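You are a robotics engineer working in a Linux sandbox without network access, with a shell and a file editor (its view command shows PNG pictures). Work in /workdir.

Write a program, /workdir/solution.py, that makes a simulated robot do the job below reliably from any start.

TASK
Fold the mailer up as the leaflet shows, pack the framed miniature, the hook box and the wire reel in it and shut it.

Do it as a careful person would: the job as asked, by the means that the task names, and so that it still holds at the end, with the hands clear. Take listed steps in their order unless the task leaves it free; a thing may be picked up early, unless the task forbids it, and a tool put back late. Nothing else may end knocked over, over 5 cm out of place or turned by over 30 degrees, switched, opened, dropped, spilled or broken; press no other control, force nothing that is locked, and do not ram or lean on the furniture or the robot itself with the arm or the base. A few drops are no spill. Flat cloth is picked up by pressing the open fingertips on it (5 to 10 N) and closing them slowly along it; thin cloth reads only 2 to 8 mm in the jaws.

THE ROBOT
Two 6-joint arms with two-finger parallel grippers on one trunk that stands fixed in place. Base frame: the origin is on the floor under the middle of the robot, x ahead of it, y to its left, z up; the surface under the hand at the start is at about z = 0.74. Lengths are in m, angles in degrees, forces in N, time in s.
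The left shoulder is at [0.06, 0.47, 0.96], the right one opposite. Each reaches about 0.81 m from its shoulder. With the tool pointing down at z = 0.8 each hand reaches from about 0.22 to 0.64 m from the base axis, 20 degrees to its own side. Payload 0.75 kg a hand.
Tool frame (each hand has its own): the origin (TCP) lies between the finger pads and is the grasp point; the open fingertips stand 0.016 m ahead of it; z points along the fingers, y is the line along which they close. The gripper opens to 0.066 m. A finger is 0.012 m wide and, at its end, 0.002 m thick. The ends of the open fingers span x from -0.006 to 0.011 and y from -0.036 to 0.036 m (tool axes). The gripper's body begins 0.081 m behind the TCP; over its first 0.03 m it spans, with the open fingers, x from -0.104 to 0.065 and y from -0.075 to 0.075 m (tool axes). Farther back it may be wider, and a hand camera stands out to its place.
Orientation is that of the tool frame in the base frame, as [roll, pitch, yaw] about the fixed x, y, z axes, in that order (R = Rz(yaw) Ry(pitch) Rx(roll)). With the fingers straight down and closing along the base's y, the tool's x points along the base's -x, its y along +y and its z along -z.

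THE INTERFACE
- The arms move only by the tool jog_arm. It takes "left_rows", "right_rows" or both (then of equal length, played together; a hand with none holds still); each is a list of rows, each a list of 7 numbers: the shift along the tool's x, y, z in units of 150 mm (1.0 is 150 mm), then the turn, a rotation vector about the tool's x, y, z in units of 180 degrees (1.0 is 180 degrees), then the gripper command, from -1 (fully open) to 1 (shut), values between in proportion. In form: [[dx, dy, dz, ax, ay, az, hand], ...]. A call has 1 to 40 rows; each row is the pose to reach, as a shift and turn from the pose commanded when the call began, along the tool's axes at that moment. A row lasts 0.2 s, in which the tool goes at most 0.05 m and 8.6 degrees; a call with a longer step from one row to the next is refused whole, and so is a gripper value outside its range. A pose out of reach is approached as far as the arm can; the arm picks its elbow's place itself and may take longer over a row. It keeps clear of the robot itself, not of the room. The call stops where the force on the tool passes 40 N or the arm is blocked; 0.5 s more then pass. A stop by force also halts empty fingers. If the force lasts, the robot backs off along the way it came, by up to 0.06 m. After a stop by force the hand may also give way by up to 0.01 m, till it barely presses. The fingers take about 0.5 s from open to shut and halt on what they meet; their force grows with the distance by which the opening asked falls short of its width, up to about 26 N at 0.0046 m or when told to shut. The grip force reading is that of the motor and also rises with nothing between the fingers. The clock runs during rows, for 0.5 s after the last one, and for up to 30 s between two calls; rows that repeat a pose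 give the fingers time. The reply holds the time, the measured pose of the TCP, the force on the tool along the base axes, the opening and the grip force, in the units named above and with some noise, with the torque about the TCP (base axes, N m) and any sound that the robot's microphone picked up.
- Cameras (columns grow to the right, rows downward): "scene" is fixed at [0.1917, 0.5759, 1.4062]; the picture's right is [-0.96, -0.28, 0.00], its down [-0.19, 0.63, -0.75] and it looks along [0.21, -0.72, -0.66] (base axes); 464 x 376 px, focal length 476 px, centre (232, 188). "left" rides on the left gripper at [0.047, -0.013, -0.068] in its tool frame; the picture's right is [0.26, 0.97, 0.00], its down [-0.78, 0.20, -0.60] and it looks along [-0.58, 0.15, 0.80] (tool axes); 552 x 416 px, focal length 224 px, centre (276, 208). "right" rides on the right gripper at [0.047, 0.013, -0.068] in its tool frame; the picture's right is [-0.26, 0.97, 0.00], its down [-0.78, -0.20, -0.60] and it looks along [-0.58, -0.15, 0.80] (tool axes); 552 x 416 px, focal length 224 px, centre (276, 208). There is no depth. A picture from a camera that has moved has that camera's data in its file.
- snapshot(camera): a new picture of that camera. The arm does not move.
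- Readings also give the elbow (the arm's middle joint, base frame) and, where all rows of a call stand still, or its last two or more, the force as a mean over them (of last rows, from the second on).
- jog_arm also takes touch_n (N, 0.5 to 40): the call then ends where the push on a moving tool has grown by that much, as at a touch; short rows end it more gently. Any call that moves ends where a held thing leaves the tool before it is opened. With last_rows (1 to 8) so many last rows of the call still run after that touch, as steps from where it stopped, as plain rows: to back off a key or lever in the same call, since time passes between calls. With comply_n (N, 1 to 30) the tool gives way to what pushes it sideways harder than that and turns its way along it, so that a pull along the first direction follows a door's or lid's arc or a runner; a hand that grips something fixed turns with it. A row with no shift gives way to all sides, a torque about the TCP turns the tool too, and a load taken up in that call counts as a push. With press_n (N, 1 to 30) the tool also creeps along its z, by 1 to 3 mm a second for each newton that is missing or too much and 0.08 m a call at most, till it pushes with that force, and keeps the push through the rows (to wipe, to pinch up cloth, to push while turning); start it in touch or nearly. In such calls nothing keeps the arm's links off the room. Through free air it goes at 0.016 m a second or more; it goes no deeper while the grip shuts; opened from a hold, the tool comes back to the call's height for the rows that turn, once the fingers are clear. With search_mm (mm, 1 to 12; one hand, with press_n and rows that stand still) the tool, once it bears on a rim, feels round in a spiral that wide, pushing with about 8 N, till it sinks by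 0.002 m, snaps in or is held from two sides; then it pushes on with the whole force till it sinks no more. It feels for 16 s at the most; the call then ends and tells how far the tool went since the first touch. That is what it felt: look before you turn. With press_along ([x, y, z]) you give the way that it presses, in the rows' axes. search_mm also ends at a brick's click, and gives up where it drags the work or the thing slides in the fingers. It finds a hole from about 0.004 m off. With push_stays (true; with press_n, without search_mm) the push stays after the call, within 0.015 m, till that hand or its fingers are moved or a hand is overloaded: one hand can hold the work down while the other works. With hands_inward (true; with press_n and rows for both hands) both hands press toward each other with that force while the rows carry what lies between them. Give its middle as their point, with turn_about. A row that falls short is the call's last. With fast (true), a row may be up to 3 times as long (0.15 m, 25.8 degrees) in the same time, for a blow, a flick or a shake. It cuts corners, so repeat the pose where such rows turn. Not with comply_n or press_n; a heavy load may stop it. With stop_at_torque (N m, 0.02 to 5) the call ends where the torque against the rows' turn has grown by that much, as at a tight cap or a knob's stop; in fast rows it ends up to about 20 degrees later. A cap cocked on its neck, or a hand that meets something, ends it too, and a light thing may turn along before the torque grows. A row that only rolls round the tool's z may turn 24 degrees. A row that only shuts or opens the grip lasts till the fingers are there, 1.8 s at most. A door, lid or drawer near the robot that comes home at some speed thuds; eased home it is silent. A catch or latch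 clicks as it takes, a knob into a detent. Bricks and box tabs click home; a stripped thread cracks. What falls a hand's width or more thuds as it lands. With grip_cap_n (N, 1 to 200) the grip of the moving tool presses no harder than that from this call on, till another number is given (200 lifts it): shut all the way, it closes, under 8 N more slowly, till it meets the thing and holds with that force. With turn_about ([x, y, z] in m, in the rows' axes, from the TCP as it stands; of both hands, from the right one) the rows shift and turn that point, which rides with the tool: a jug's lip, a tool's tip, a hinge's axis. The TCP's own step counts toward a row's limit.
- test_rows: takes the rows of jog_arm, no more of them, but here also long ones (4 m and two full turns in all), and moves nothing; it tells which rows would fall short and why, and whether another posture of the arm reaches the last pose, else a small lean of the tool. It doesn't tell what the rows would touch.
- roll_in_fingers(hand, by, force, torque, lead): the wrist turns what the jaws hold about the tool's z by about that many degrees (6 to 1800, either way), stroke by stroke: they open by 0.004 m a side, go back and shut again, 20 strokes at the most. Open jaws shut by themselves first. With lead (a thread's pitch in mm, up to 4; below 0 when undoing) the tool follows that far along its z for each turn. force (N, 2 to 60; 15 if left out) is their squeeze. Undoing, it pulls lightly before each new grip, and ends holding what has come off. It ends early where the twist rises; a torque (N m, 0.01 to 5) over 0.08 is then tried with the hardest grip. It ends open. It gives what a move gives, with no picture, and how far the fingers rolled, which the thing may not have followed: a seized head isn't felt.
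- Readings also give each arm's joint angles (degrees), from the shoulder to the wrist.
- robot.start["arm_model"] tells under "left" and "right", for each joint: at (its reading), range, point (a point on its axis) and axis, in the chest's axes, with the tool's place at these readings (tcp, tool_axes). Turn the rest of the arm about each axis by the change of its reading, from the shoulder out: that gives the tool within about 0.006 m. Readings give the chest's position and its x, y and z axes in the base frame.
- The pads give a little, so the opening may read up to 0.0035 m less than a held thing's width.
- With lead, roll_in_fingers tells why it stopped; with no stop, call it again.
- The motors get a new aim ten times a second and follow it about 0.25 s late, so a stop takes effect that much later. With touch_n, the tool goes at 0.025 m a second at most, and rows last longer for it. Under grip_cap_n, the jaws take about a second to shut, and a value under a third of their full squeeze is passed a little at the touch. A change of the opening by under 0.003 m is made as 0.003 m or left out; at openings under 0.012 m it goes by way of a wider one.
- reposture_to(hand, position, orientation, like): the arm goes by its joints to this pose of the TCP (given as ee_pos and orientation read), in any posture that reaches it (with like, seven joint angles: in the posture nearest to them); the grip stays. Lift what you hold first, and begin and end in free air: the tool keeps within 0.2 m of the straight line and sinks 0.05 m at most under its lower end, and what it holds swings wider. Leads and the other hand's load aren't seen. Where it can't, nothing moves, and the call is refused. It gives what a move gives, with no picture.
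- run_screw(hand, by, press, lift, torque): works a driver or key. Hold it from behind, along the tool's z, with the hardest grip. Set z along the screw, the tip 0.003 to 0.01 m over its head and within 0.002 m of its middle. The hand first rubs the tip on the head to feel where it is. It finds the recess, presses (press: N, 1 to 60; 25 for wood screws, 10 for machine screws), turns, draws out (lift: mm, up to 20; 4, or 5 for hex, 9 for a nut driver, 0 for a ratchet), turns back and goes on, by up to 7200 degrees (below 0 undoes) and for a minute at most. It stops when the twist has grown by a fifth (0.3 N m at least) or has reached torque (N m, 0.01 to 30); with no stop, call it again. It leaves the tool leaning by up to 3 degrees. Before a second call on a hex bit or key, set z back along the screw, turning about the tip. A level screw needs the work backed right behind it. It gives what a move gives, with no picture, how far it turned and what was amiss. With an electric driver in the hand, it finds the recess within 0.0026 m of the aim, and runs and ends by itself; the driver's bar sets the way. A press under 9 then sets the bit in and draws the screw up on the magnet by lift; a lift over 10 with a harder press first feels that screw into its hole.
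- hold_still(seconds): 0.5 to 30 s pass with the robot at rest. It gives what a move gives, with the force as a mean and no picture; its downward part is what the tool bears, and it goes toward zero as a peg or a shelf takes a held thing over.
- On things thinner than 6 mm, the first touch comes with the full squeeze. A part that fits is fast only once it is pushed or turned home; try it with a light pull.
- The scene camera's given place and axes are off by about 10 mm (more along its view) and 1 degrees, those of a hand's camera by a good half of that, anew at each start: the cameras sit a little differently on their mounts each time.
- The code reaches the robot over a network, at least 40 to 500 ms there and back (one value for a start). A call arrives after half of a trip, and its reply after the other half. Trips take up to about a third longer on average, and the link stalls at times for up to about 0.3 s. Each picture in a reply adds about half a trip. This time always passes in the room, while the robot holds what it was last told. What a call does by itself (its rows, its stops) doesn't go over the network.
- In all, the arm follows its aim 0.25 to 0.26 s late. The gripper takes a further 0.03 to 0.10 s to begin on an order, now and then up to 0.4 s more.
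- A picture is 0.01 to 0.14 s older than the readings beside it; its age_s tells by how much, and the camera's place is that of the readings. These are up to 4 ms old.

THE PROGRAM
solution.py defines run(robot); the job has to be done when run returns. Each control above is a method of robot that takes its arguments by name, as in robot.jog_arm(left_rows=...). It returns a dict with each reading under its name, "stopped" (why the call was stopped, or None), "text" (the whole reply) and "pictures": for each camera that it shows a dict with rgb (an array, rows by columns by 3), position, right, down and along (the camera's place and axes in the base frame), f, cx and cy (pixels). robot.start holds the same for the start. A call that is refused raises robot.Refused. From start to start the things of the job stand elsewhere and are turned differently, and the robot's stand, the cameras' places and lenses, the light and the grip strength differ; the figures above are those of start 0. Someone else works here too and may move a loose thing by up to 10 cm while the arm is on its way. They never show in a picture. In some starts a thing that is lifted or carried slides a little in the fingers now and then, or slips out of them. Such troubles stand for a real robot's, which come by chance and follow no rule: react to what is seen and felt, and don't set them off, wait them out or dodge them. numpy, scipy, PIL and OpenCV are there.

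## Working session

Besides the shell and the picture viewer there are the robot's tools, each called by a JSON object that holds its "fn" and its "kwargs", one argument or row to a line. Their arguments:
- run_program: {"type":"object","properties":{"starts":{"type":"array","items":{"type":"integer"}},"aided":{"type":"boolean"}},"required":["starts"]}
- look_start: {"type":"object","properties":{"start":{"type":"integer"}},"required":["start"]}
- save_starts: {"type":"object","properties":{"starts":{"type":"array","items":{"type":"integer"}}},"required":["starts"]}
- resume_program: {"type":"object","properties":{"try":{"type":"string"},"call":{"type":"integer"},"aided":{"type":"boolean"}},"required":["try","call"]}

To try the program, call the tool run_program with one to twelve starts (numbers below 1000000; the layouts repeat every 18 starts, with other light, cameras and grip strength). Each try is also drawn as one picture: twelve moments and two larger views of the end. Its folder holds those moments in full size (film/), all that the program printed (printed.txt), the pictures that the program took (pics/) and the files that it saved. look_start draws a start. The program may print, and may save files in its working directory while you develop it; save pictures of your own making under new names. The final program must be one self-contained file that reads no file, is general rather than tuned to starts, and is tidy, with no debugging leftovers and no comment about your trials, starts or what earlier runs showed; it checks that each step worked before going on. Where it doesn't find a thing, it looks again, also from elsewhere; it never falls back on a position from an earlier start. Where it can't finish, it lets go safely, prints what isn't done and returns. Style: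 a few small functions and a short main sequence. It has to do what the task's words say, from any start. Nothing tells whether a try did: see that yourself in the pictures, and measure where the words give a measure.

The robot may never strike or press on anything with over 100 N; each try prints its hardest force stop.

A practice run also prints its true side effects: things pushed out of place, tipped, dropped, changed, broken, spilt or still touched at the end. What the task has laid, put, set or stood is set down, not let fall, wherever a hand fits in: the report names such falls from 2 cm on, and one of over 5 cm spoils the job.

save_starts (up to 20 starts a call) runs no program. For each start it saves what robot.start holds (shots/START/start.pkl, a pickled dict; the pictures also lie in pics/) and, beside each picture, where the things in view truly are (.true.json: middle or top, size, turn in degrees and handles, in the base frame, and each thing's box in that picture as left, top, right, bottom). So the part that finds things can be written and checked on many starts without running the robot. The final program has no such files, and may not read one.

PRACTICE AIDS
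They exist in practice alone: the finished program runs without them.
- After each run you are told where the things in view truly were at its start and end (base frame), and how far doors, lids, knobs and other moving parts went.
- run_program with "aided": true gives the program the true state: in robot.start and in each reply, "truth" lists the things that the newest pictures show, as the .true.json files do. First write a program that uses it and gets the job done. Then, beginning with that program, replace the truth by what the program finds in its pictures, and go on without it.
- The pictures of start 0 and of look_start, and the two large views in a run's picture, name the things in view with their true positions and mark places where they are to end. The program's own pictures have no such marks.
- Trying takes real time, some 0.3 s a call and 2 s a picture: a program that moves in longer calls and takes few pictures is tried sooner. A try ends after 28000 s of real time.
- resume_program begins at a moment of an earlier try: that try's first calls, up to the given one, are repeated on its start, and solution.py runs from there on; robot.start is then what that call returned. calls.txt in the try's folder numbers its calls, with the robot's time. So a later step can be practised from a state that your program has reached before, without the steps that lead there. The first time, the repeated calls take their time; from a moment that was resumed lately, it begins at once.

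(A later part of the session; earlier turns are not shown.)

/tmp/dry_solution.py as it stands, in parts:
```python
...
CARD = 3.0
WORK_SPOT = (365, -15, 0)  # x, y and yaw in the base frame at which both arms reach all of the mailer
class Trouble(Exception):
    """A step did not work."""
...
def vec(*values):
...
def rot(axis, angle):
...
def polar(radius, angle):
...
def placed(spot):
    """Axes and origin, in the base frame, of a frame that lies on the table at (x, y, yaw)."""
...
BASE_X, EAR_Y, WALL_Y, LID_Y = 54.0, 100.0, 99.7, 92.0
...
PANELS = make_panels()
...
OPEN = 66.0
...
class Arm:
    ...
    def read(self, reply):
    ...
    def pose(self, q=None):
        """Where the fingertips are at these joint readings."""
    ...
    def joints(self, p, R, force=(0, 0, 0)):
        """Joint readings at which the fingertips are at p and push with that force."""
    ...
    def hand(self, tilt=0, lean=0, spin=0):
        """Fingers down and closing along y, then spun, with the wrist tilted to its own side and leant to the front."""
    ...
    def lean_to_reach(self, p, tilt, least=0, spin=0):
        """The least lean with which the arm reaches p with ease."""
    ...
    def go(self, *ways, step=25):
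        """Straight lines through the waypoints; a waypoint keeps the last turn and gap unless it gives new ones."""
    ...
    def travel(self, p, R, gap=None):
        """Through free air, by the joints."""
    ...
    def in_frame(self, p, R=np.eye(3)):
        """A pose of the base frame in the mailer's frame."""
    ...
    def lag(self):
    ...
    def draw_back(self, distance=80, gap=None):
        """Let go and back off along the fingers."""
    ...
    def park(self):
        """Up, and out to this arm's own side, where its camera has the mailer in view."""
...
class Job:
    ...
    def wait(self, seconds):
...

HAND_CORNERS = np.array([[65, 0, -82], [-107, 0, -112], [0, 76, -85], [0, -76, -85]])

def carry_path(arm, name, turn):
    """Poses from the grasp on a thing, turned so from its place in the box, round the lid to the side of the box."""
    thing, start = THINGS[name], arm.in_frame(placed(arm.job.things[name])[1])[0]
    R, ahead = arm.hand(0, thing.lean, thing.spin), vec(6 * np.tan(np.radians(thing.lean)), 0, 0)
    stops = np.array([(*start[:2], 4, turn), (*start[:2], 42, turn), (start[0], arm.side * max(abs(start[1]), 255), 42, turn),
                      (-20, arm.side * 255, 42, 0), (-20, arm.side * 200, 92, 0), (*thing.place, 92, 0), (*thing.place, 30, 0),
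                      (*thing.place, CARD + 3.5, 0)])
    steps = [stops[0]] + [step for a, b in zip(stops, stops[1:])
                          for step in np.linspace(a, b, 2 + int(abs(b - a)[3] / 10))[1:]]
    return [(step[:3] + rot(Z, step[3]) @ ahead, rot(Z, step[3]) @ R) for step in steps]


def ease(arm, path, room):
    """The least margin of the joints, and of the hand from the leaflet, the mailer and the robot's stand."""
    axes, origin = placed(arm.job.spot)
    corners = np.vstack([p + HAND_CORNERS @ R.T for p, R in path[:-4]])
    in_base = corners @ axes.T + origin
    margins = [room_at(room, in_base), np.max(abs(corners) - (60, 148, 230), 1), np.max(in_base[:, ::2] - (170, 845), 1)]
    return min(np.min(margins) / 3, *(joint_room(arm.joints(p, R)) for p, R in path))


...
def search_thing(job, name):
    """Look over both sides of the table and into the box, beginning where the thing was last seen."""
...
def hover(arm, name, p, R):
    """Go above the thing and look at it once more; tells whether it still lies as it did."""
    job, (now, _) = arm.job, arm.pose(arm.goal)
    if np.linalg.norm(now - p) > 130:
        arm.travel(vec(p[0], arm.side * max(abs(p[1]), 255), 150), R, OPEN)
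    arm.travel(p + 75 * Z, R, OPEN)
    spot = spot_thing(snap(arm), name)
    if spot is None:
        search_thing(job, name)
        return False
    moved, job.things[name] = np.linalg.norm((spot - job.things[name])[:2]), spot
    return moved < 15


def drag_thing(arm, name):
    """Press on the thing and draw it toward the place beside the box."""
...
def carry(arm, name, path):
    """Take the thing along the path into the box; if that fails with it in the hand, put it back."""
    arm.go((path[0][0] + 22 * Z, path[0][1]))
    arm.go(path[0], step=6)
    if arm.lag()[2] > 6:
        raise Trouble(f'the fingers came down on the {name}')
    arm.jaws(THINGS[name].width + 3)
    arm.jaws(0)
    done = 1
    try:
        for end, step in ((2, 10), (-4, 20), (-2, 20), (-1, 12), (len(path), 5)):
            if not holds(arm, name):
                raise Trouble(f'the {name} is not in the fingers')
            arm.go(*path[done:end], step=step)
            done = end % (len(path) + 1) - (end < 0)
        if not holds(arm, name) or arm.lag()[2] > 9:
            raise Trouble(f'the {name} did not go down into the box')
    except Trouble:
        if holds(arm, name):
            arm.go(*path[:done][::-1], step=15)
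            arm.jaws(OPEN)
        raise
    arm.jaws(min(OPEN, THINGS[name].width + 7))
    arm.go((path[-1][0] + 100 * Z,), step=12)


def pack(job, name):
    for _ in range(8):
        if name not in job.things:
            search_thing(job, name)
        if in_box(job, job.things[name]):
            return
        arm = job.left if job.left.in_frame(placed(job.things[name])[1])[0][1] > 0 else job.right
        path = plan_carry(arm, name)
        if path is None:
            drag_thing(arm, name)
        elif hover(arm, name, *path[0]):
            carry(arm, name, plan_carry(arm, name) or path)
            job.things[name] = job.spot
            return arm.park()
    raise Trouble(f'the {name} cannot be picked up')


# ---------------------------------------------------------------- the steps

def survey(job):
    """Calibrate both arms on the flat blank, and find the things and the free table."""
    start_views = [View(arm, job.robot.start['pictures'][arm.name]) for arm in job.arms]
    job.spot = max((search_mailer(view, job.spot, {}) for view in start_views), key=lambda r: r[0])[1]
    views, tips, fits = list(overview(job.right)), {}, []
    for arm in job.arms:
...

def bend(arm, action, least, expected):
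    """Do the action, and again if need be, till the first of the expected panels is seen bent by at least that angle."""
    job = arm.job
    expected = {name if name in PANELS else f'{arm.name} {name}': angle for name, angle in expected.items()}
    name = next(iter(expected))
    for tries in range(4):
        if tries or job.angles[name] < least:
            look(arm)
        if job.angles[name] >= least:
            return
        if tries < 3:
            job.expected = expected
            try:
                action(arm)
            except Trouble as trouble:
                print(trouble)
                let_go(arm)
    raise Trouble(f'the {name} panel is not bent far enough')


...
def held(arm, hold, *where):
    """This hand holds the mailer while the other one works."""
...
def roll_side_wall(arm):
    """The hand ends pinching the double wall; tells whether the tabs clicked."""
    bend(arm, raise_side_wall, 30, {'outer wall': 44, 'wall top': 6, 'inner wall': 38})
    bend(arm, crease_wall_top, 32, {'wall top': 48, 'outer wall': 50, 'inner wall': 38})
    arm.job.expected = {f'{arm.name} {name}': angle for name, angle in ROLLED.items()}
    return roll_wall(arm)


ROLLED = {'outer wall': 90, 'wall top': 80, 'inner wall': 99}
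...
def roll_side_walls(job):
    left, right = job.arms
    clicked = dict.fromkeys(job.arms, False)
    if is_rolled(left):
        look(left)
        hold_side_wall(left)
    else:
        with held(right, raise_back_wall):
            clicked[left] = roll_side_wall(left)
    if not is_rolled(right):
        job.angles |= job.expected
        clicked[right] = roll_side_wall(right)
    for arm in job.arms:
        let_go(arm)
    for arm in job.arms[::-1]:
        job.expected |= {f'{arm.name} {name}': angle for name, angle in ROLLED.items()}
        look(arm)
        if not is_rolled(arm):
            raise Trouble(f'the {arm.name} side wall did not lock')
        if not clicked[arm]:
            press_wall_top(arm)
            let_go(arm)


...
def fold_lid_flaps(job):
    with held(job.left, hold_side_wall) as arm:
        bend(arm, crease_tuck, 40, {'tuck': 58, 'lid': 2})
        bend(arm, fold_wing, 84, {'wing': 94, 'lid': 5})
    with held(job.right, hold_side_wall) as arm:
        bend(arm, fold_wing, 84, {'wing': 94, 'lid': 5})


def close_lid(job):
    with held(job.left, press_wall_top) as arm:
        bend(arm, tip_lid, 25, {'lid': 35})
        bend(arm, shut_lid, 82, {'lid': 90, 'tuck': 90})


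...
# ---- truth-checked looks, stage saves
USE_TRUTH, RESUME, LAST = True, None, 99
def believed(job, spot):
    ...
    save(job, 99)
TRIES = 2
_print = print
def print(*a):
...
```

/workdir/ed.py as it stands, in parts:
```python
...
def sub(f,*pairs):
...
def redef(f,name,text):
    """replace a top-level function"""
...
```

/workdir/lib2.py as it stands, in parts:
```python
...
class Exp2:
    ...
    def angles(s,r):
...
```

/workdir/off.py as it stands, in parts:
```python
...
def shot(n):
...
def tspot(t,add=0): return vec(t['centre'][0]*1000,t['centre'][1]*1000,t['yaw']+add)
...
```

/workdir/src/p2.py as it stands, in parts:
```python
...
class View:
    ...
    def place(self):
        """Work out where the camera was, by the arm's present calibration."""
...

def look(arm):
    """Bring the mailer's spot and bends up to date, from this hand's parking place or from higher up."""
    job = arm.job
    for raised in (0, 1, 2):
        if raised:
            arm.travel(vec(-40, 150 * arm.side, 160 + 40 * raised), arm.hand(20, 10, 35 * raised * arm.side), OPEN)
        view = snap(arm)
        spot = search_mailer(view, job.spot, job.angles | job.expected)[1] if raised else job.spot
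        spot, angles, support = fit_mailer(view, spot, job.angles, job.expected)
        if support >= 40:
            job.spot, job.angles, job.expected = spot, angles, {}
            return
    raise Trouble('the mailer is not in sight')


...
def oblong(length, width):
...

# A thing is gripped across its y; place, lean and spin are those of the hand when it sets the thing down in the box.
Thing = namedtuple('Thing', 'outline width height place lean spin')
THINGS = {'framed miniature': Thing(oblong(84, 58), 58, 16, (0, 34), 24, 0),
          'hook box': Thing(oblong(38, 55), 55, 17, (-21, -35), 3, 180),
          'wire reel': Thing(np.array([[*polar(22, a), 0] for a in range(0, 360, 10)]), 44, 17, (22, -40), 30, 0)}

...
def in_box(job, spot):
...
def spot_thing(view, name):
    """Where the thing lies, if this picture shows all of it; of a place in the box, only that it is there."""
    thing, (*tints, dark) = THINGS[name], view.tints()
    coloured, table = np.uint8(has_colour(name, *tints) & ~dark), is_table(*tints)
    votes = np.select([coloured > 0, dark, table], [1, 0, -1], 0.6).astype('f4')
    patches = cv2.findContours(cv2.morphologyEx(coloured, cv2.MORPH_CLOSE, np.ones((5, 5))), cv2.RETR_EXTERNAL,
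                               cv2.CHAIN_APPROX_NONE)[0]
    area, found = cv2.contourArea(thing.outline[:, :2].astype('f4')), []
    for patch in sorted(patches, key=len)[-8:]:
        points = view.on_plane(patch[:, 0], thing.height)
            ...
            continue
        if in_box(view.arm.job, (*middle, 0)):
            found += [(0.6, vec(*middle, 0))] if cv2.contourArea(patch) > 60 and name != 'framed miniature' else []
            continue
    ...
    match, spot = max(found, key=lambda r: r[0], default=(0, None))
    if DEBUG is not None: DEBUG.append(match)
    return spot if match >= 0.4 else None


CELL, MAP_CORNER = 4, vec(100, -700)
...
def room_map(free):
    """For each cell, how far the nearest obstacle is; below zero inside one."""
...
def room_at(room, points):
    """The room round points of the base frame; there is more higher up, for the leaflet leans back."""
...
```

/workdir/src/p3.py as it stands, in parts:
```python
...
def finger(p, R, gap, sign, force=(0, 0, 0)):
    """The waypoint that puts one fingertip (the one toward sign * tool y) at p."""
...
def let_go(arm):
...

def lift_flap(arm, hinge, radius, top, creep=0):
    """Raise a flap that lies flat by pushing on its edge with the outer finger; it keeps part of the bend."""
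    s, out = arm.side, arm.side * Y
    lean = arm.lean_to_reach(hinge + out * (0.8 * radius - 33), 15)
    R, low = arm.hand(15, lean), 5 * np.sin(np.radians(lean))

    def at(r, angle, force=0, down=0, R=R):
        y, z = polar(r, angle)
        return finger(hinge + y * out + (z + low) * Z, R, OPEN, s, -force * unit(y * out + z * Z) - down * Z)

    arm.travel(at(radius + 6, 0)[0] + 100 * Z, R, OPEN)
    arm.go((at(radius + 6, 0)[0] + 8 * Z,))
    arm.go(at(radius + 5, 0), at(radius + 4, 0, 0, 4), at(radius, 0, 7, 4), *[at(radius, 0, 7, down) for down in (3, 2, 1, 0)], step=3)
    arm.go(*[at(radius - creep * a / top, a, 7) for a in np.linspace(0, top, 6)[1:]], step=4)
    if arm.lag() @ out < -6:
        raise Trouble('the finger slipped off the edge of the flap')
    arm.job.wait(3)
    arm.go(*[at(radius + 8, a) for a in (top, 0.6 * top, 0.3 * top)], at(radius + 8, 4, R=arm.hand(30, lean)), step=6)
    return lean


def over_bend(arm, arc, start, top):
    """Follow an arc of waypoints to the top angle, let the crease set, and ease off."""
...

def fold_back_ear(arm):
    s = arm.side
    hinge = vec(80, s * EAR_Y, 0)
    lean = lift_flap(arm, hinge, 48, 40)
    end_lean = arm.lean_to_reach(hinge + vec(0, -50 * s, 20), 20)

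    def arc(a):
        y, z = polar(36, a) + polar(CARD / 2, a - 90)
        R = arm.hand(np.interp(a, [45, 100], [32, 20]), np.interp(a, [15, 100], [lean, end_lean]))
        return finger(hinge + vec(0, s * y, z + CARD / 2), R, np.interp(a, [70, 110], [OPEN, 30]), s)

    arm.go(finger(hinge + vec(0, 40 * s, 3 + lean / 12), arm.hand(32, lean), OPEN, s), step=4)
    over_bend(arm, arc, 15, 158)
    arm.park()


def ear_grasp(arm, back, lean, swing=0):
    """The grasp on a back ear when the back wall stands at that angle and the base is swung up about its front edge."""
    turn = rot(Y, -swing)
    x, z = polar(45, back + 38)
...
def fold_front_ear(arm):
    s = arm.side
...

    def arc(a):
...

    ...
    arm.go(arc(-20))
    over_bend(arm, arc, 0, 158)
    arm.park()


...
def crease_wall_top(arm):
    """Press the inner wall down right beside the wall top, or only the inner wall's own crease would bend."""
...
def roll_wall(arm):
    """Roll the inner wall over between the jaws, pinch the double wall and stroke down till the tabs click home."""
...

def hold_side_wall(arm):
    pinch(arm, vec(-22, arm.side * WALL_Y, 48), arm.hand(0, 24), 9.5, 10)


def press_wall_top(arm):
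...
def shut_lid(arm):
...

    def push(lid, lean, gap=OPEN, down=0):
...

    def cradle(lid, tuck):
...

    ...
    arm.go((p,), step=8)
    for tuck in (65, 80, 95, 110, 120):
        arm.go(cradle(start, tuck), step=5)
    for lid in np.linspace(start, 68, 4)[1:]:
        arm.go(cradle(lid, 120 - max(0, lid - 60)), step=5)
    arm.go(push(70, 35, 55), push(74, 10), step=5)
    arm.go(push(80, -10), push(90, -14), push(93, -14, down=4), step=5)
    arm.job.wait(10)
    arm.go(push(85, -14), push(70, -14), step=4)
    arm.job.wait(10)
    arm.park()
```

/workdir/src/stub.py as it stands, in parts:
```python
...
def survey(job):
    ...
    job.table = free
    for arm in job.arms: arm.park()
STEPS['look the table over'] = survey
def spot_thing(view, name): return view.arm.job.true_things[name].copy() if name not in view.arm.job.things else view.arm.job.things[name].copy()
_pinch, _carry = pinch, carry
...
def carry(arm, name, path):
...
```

```bash
cd /workdir; python3 - <<'E'
from ed import *
sub('p2',"    if DEBUG is not None: DEBUG.append(match)\n","","match >= 0.4","match >= 0.35",
"[(0.6, vec(*middle, 0))] if cv2.contourArea(patch) > 60 and name != 'framed miniature' else []","[(0.36, vec(*middle, 0))] if cv2.contourArea(patch) > 60 else []",
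"""# A thing is gripped across its y; place, lean and spin are those of the hand when it sets the thing down in the box.
Thing = namedtuple('Thing', 'outline width height place lean spin')
THINGS = {'framed miniature': Thing(oblong(84, 58), 58, 16, (0, 34), 24, 0),
          'hook box': Thing(oblong(38, 55), 55, 17, (-21, -35), 3, 180),
          'wire reel': Thing(np.array([[*polar(22, a), 0] for a in range(0, 360, 10)]), 44, 17, (22, -40), 30, 0)}""",
"""# A thing is gripped across its y. The lean keeps the hand clear of lid and front wall at the thing's place in the box.
Thing = namedtuple('Thing', 'outline width height place lean')
THINGS = {'framed miniature': Thing(oblong(84, 58), 58, 16, (0, 32), 15),
          'hook box': Thing(oblong(38, 55), 55, 17, (29, -33), 32),
          'wire reel': Thing(np.array([[*polar(22, a), 0] for a in range(0, 360, 10)]), 44, 17, (-16, -38), 2)}""")
redef('p3','lift_flap','''
def lift_flap(arm, hinge, radius, top, creep=0):
    """Raise a flap that lies flat by pushing on its edge with the outer finger; it keeps part of the bend."""
    s, lean = arm.side, arm.lean_to_reach(hinge + arm.side * Y * (0.8 * radius - 33), 9)

    def at(r, angle, force=0, down=0, tilt=9):
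        out = vec(0, *polar(1, angle) * (s, 1))
        return finger(hinge + r * out + lean / 12 * Z, arm.hand(tilt, lean), OPEN, s, -force * out - down * Z)

    p, R = at(radius + 7, 0)[:2]
    arm.travel(p + 100 * Z, R, OPEN)
    arm.go((p + 8 * Z,))
    arm.go((p,), at(radius + 7, 0, 0, 5), at(radius, 0, 7, 5), step=3)
    # The fingertip keeps its hold only if it sits right down in the corner between the edge and the table.
    for force, down in ((0, 10), (9, 10), (9, 0)):
        arm.go(at(radius, 0, force, down))
    arm.go(*[at(radius - creep * a / top, a, 9) for a in np.linspace(0, top, 6)[1:]], step=3)
    arm.job.wait(3)
    arm.go(*[at(radius + 8, a) for a in (top, 0.6 * top, 0.3 * top)], at(radius + 8, 4, tilt=30), step=6)
''')
redef('p3','fold_back_ear','''
def fold_back_ear(arm):
    s, hinge = arm.side, vec(80, arm.side * EAR_Y, 0)
    leans = [arm.lean_to_reach(hinge + vec(0, y * s, z), tilt) for y, z, tilt in ((5, 0, 32), (-50, 20, 20))]

    def arc(a):
        y, z = polar(36, a) + polar(CARD / 2, a - 90)
        R = arm.hand(np.interp(a, [45, 100], [32, 20]), np.interp(a, [15, 100], leans))
        return finger(hinge + vec(0, s * y, z + CARD / 2), R, np.interp(a, [70, 110], [OPEN, 30]), s)

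    p, R = finger(hinge + vec(0, 56 * s, 3 + leans[0] / 12), arm.hand(32, leans[0]), OPEN, s)[:2]
    if arm.job.angles[arm.name + ' back ear'] < 10:
        lift_flap(arm, hinge, 48, 40)
    else:
        arm.travel(p + 100 * Z, R, OPEN)
    arm.go((p, R), (p - 16 * s * Y,), step=5)
    over_bend(arm, arc, 15, 158)
    arm.park()
''')
redef('p3','hold_side_wall','')
sub('p3',"""    over_bend(arm, arc, 0, 158)
    arm.draw_back(70)""","""    over_bend(arm, arc, 0, 166)
    arm.draw_back(70)""",
"""    for tuck in (65, 80, 95, 110, 120):
        arm.go(cradle(start, tuck), step=5)
    for lid in np.linspace(start, 68, 4)[1:]:
        arm.go(cradle(lid, 120 - max(0, lid - 60)), step=5)
    arm.go(push(70, 35, 55), push(74, 10), step=5)
    arm.go(push(80, -10), push(90, -14), push(93, -14, down=4), step=5)
    arm.job.wait(10)
    arm.go(push(85, -14), push(70, -14), step=4)
    arm.job.wait(10)
""","""    arm.go(*[cradle(start, tuck) for tuck in (65, 80, 95, 110, 122)], step=3)
    arm.go(*[cradle(lid, 122 - max(0, lid - 60)) for lid in np.linspace(start, 68, 4)[1:]], step=5)
    arm.go(push(70, 35, 55), push(74, 10), push(80, -10), push(90, -14), push(92, -14, down=3), step=5)
    arm.job.wait(12)
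    arm.go(push(85, -14), push(70, -14), step=4)
""")
sub('p4',"[[65, 0, -82], [-107, 0, -112], [0, 76, -85], [0, -76, -85]]","[[65, 0, -82], [-104, 0, -112], [-104, 0, -152], [0, 76, -85], [0, -76, -85]]",
"""    R, ahead = arm.hand(0, thing.lean, thing.spin), vec(6 * np.tan(np.radians(thing.lean)), 0, 0)
""","""    (x, y), R, ahead = thing.place, arm.hand(0, thing.lean, 180), 6 * np.tan(np.radians(thing.lean)) * X
""","""                      (-20, arm.side * 255, 42, 0), (-20, arm.side * 200, 92, 0), (*thing.place, 92, 0), (*thing.place, 30, 0),
                      (*thing.place, CARD + 3.5, 0)])""","""                      (x - 14, arm.side * 255, 42, 0), (x - 14, arm.side * 200, 90, 0), (x - 14, y, 90, 0), (x - 2, y, 76, 0),
                      (x, y, 25, 0), (x, y, CARD + 4, 0)])""",
"for p, R in path[:-4]])","for p, R in path[:-5]])",
"arm.travel(p + 75 * Z, R, OPEN)","arm.travel(p - 80 * R[:, 2], R, OPEN)",
"((2, 10), (-4, 20), (-2, 20), (-1, 12), (len(path), 5))","((2, 10), (len(path) - 5, 20), (len(path) - 3, 20), (len(path) - 1, 10), (len(path), 5))",
"done = end % (len(path) + 1) - (end < 0)","done = end",
"""    arm.go((path[-1][0] + 100 * Z,), step=12)
""","""    arm.go(*path[-2:-5:-1], step=12)
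    arm.go(path[-5])
""",
"""        bend(arm, crease_tuck, 40""","""        bend(arm, crease_tuck, 40""",
"""    with held(job.left, hold_side_wall) as arm:""","""    with held(job.left, press_wall_top) as arm:""",
"""        bend(arm, fold_wing, 84, {'wing': 94, 'lid': 5})
    with held(job.right, hold_side_wall) as arm:
        bend(arm, fold_wing, 84, {'wing': 94, 'lid': 5})""","""        bend(arm, fold_wing, 78, {'wing': 94, 'lid': -3})
    with held(job.right, press_wall_top) as arm:
        bend(arm, fold_wing, 78, {'wing': 94, 'lid': -3})""",
"        hold_side_wall(left)","        press_wall_top(left)",
"""    bend(arm, crease_wall_top, 32, {'wall top': 48, 'outer wall': 50, 'inner wall': 38})
    arm.job.expected = {f'{arm.name} {name}': angle for name, angle in ROLLED.items()}
    return roll_wall(arm)""","""    expect(arm, {'outer wall': 50, 'wall top': 48, 'inner wall': 38})
    crease_wall_top(arm)
    look(arm)
    expect(arm, ROLLED)
    return roll_wall(arm)""",
"""        job.expected |= {f'{arm.name} {name}': angle for name, angle in ROLLED.items()}
""","""        expect(arm, ROLLED)
""",
"""def bend(arm, action, least, expected):""","""def panel(arm, name):
    return name if name in PANELS else f'{arm.name} {name}'


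def expect(arm, angles):
    \"\"\"Tell the next look which bends may have come about; paired panels are those on this arm's side.\"\"\"
    arm.job.expected |= {panel(arm, name): angle for name, angle in angles.items()}


def bend(arm, action, least, expected):""",
"""    job = arm.job
    expected = {name if name in PANELS else f'{arm.name} {name}': angle for name, angle in expected.items()}
    name = next(iter(expected))
""","""    job, name = arm.job, panel(arm, next(iter(expected)))
""","            job.expected = expected\n","            expect(arm, expected)\n")
redef('p4','pack','''
def pack(job, name):
    for _ in range(8):
        if name not in job.things:
            search_thing(job, name)
        if in_box(job, job.things[name]):
            return
        arm = job.left if job.left.in_frame(placed(job.things[name])[1])[0][1] > 0 else job.right
        arm.park()
        look(arm)
        try:
            path = plan_carry(arm, name)
            if path is None:
                drag_thing(arm, name)
            elif hover(arm, name, *path[0]):
                carry(arm, name, plan_carry(arm, name) or path)
                job.things[name] = job.spot
            arm.park()
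        except Trouble as trouble:
            print(trouble)
            let_go(arm)
            search_thing(job, name)
    raise Trouble(f'the {name} cannot be picked up')
''')
sub('p4',"        arm.park()\n        look(arm)\n        try:","        look(arm)\n        try:")
sub('dev','USE_TRUTH, RESUME, LAST = True','USE_TRUTH, RESUME, LAST = False',"TRIES = 2","TRIES = 3")
E
cat >> src/stub.py <<'E'
_plan = plan_carry
def plan_carry(arm, name):
    p = _plan(arm, name)
    if p is None: _print('   no plan', name, arm.job.things[name])
    return p
E
time python3 dry.py $(seq 0 17) 2>&1 | cut -c1-110
```

```text
0 clock 1087 
   J pack/carry/carry 1 -4 [-35, 19, 122, 0, 24, 179]
   no plan framed miniature [609. 253. 102.]
1 clock 1117 
   J pack/carry/carry 1 -4 [-36, 18, 125, 1, 23, 179]
   no plan framed miniature [528. 241.  60.]
2 clock 1104
   no plan framed miniature [480. 224.  70.]
3 clock 1107
   no plan framed miniature [476. 288. 160.]
4 clock 1106
5 clock 1088
6 clock 1092
7 clock 1088
8 clock 1092 
   J pack/carry/carry 1 -3 [-36, 18, 124, 1, 23, 178]
9 clock 1086
10 clock 1090 
   J pack/carry/carry 1 -4 [-33, 22, 117, 0, 26, 179]
11 clock 1086
12 clock 1087
   no plan framed miniature [577. 225. 132.]
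13 clock 1111 
   J pack/carry/carry 1 -4 [-35, 17, 125, 0, 22, 179]
   no plan framed miniature [705. 265.  75.]
   no plan framed miniature [631.2 278.2  75. ]
14 clock 1157 
   J fold_back_ears/fold_back_ear/lift_flap 1 -7 [-39, 77, 19, -35, 80, 30] 
   J fold_back_ears/fold_back_ear 1 0 [-39, 70, 35, -38, 71, 38] 
   J fold_back_ears/fold_back_ear/over_bend -1 -1 [65, 18, 130, -64, 18, -176] 
   P fold_back_ears/fold_back_ear/lift_flap -1 -15 
   P fold_back_ears/fold_back_ear -1 -17 
   P fold_back_ears/fold_back_ear/over_bend -1 1
   no plan framed miniature [ 483.   92. -121.]
   no plan framed miniature [ 463.5  164.4 -121. ]
15 clock 1123
   no plan hook box [ 519. -293.  201.]
   no plan wire reel [ 620. -370. -152.]
16 clock 1132
   no plan hook box [ 680. -395.   70.]
   no plan hook box [ 606.4 -380.6   70. ]
   no plan wire reel [ 645. -297.  -63.]
17 clock 1152
real	0m35.978s
user	0m35.890s
sys	0m0.169s
```

```bash
cd /workdir; python3 - <<'E'
from ed import *
redef('p4','carry_path','''
def carry_path(arm, name, turn):
    """Poses from the grasp on a thing, turned so from its place in the box, round the lid to that place."""
    thing, start, s = THINGS[name], arm.in_frame(placed(arm.job.things[name])[1])[0], arm.side
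    (x, y), R, ahead = thing.place, arm.hand(0, thing.lean, 180), 6 * np.tan(np.radians(thing.lean)) * X
    beside = min(310, 235 + abs(turn))
    stops = np.array([(*start[:2], 4, turn), (*start[:2], 42, turn), (start[0], s * max(abs(start[1]), beside), 42, turn),
                      (20, s * beside, 42, 0), (x - 14, s * 235, 42, 0), (x - 14, s * 200, 90, 0), (x - 14, y, 90, 0),
                      (x - 2, y, 76, 0), (x, y, 25, 0), (x, y, CARD + 4, 0)])
    steps = [*stops[:2], *np.linspace(*stops[2:4], 2 + int(abs(turn) / 10)), *stops[4:]]
    return [(step[:3] + rot(Z, step[3]) @ ahead, rot(Z, step[3]) @ R) for step in steps]
''')
redef('p4','ease','''
def ease(arm, path, room):
    """The least margin of the joints, and of the hand from the leaflet, the mailer and the robot's stand."""
    (axes, origin), joints = placed(arm.job.spot), np.array([arm.joints(p, R) for p, R in path])
    if abs(np.diff(joints, axis=0)).max() > 2:
        return -99
    corners = np.vstack([p + HAND_CORNERS @ R.T for p, R in path[:-5]])
    in_base = corners @ axes.T + origin
    margins = [room_at(room, in_base), np.max(in_base[:, ::2] - (170, 845), 1),
               np.max(abs(corners) - (56, 105, 66), 1), np.max(abs(corners - 58 * X) - (8, 148, 230), 1)]
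    return min(np.min(margins) / 3, *map(joint_room, joints))
''')
E
cat > v/plan.py <<'E'
exec(open('/workdir/off.py').read())
import itertools
for n in range(18):
    job,T=shot(n); job.spot=vec(*WORK_SPOT); job.things={k:tspot(T[k],90*(k=='hook box')) for k in THINGS if k in T}
    if n==15: job.spot=vec(365,-45,0)
    free=np.ones((200,350),'u1'); lf=[t for k,t in T.items() if 'leaflet' in k]
    if lf:
        c=tspot(lf[0]); A,o=placed(c); sz=np.array(lf[0]['size'])*1000
        cv2.fillConvexPoly(free,np.int32(((oblong(sz[0],sz[1])@A.T+o)[:,:2]-MAP_CORNER)/CELL)[:,::-1],0)
    job.table=free; room=room_map(free); o=[]
    for name in job.things:
        arm=job.left if job.things[name][1]>0 else job.right
        turns=(job.things[name][2]-job.spot[2])%180+np.arange(-360,181,20 if name=='wire reel' else 180)
        m={t:ease(arm,carry_path(arm,name,t),room) for t in turns}; t=max(turns,key=lambda t:min(m[t],10)-abs(t)/100)
        o.append(f'{name[0]}{job.things[name].round().astype(int).tolist()} t{t:.0f} m{m[t]:.0f}'+(' XXX' if m[t]<=2 else ''))
    print(n,*o,sep='  ')
print(lf[0] if lf else None)
E
python3 v/plan.py
```

```text
0  f[506, 205, 32] t212 m8  h[554, -313, -58] t-58 m9  w[465, -297, 95] t-5 m11
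1  f[609, 253, 102] t282 m8  h[546, -343, 146] t-34 m15  w[325, -419, 32] t-8 m11
2  f[528, 241, 60] t60 m9  h[414, -351, 46] t-134 m5  w[520, -318, -110] t-10 m11
3  f[480, 224, 70] t250 m8  h[345, -463, 95] t-85 m15  w[267, -407, 126] t-54 m11
4  f[476, 288, 160] t160 m8  h[583, -372, 139] t-41 m15  w[451, -389, 88] t-12 m11
5  f[417, 254, -23] t-23 m9  h[593, -318, -7] t-7 m15  w[441, -280, 117] t-3 m11
6  f[510, 313, 76] t76 m15  h[515, -392, 259] t-101 m15  w[599, -282, -99] t1 m11
7  f[447, 354, -100] t80 m18  h[393, -401, 183] t3 m9  w[541, -293, 27] t-13 m11
8  f[510, 212, -38] t142 m8  h[369, -446, 122] t-58 m15  w[526, -281, 23] t3 m11
9  f[410, 230, 173] t-7 m12  h[586, -311, 129] t-51 m12  w[500, -297, -111] t-11 m11
10  f[548, 225, -102] t78 m12  h[452, -336, -74] t-74 m5  w[354, -363, -69] t-9 m11
11  f[559, 278, -90] t90 m13  h[418, -303, 135] t-45 m15  w[321, -324, -10] t-10 m11
12  f[494, 285, -132] t48 m16  h[426, -427, 220] t-140 m15  w[395, -274, -78] t2 m11
13  f[577, 225, 132] t312 m8  h[410, -302, 184] t4 m12  w[270, -367, -136] t-56 m12
14  f[705, 265, 75] t75 m-9 XXX  h[404, -448, 200] t-160 m15  w[568, -389, 67] t-13 m11
15  f[483, 92, -121] t239 m8  h[387, -427, 258] t-102 m13  w[491, -365, -72] t-12 m11
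16  f[595, 259, -6] t-6 m16  h[519, -293, 201] t21 m-4 XXX  w[620, -370, -152] t-12 m11
17  f[445, 293, 122] t122 m8  h[680, -395, 70] t-290 m-8 XXX  w[645, -297, -63] t-3 m-1 XXX
Nonep2:360: RuntimeWarning: overflow encountered in multiply
```

```bash
cd /workdir; python3 dry.py 0 1 3 13 15 16 17 2>&1 | cut -c1-110; python3 clr2.py 0 pack lid 2>&1 | cut -c1-190 | uniq | head -40
```

```text
0 clock 1093
   no plan framed miniature [609. 253. 102.]
1 clock 1112
3 clock 1098
13 clock 1100
15 clock 1096
   no plan hook box [ 519. -293.  201.]
   no plan hook box [ 453.4 -329.3  201. ]
   no plan wire reel [ 620. -370. -152.]
16 clock 1148
   no plan hook box [ 680. -395.   70.]
   no plan hook box [ 606.4 -380.6   70. ]
   no plan wire reel [ 645. -297.  -63.]
17 clock 1154
('start_walls/slide_to', -1) f--right back ear 0; f+-right back ear 4
('pack/carry/carry', 1) f--left inner wall 1; f--left wall top 3; f--left front ear 4
('pack_things/pack/hover', -1) brk-right wing 1
('pack/carry/carry', -1) rail-right inner wall 0; rail-right outer wall 0; rail-right wall top 0; f+-right inner wall 1; f+-right wall top 2; rail-right front ear 3
('pack/carry/carry', -1) f+-front 5; f--front 5; f+-right inner wall 5; f+-right wall top 6; cam-lid 8
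('fold_lid_flaps/fold_wing/over_bend', -1) rail-tuck 1; f+-tuck 8
('fold_lid_flaps/fold_wing/over_bend', 1) rail-tuck 7
('fold_lid_flaps/let_go/draw_back', -1) f+-right wing 4
('close_lid/tip_lid', -1) f+-tuck 0; f--tuck 0; rail-tuck 0; cam-tuck 5
('close_lid/shut_lid', -1) f+-front 6
```

```bash
cd /workdir; python3 - <<'E'
from ed import *
redef('p4','carry_path','''
def carry_path(arm, name, turn):
    """Poses from the grasp on a thing, turned so from its place in the box, round the lid to that place."""
    thing, start, s = THINGS[name], arm.in_frame(placed(arm.job.things[name])[1])[0], arm.side
    (x, y), beside = thing.place, min(310, 235 + abs(turn))
    stops = np.array([(*start[:2], 8, turn), (*start[:2], 44, turn), (start[0], s * max(abs(start[1]), beside), 44, turn),
                      (20, s * beside, 44, 0), (x - 16, s * 235, 44, 0), (x - 16, s * 200, 92, 0), (x - 16, y, 92, 0),
                      (x - 6, y, 80, 0), (x - 4, y, 26, 0), (x, y, CARD + 8, 0)])
    steps = [*stops[:2], *np.linspace(*stops[2:4], 2 + int(abs(turn) / 10)), *stops[4:]]
    return [(step[:3], rot(Z, step[3]) @ arm.hand(0, thing.lean, 180)) for step in steps]


def above(p, R):
    return p - 80 * R[:, 2], R
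''')
sub('p2',"(0, 32), 15)","(3, 34), 17)","(29, -33), 32)","(31, -35), 30)","(-16, -38), 2)","(-17, -38), 3)")
sub('p4',"""    (axes, origin), joints = placed(arm.job.spot), np.array([arm.joints(p, R) for p, R in path])
""","""    (axes, origin), path = placed(arm.job.spot), [above(*path[0]), *path]
    joints = np.array([arm.joints(p, R) for p, R in path])
""","""    job, (now, _) = arm.job, arm.pose(arm.goal)
    if np.linalg.norm(now - p) > 130:
        arm.travel(vec(p[0], arm.side * max(abs(p[1]), 255), 150), R, OPEN)
    arm.travel(p - 80 * R[:, 2], R, OPEN)
""","""    job = arm.job
    arm.travel(vec(20, 310 * arm.side, 140), R, OPEN)
    arm.go(above(p, R))
""","arm.lag()[2] > 6:\n        raise Trouble(f'the fingers came","arm.lag()[2] > 4:\n        raise Trouble(f'the fingers came",
"THINGS[name].width + 7))","THINGS[name].width + 6))",
"""                job.things[name] = job.spot
            arm.park()
""","""                job.things[name] = job.spot
            withdraw(arm)
""","""            let_go(arm)
            search_thing(job, name)
    raise""","""            arm.draw_back(70, OPEN)
            withdraw(arm)
            search_thing(job, name)
    raise""",
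"""def pack(job, name):""","""def withdraw(arm):
    \"\"\"Park by way of the free side of the table, where the hand has room to turn.\"\"\"
    p, R = arm.pose(arm.goal)
    arm.go((vec(p[0], p[1], max(p[2], 100)), R), (vec(20, 310 * arm.side, 140),))
    arm.park()


def pack(job, name):""")
E
python3 dry.py 0 1 3 13 14 15 16 17 2>&1 | cut -c1-110; for n in 0 15 17; do python3 clr2.py $n pack 2>&1 | cut -c1-190 | uniq | head -20; done
```

```text
0 clock 1094
   no plan framed miniature [609. 253. 102.]
1 clock 1119
3 clock 1105
13 clock 1106
   no plan framed miniature [705. 265.  75.]
   no plan framed miniature [631.2 278.2  75. ]
14 clock 1170 
   J fold_back_ears/fold_back_ear/lift_flap 1 -7 [-39, 77, 19, -35, 80, 30] 
   J fold_back_ears/fold_back_ear 1 0 [-39, 70, 35, -38, 71, 38] 
   J fold_back_ears/fold_back_ear/over_bend -1 -1 [65, 18, 130, -64, 18, -176] 
   P fold_back_ears/fold_back_ear/lift_flap -1 -15 
   P fold_back_ears/fold_back_ear -1 -17 
   P fold_back_ears/fold_back_ear/over_bend -1 1
15 clock 1101
   no plan hook box [ 519. -293.  201.]
   no plan hook box [ 453.4 -329.3  201. ]
   no plan wire reel [ 620. -370. -152.]
16 clock 1157
   no plan hook box [ 680. -395.   70.]
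   no plan hook box [ 606.4 -380.6   70. ]
   no plan wire reel [ 645. -297.  -63.]
17 clock 1163
('pack/carry/carry', 1) brk-left wing 0; f--left inner wall 0; f--left wall top 1; f--left front ear 3; f--left outer wall 7
('pack_things/pack/hover', -1) brk-right wing 0
('pack/carry/carry', -1) f+-right inner wall 0; f+-right wall top 2; f+-right front ear 3; rail-right wall top 4; rail-right inner wall 5; rail-right outer wall 6
('pack/carry/carry', -1) f+-right inner wall 3; f+-front 4; f--front 4; f+-right wall top 5; f+-right front ear 8
('pack/carry/carry', 1) f--left inner wall 0; f--left wall top 1; f--left front ear 4; f--left outer wall 7
('pack/carry/carry', -1) f+-right inner wall 0; f+-right wall top 2; f+-right front ear 3; rail-right wall top 4; rail-right inner wall 5; rail-right outer wall 6
('pack/carry/carry', -1) f--front 4; f+-front 4; f+-right inner wall 6; f+-right wall top 7
('pack/carry/carry', 1) f--left inner wall 0; f--left wall top 1; f--left front ear 4; f--left outer wall 7
('pack/carry/carry', -1) f+-right inner wall 0; f+-right wall top 1; f+-right front ear 3; rail-right wall top 4; rail-right inner wall 5; rail-right outer wall 6
('pack/carry/carry', -1) f+-front 4; f--front 4; f+-right inner wall 6; f+-right wall top 7
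```

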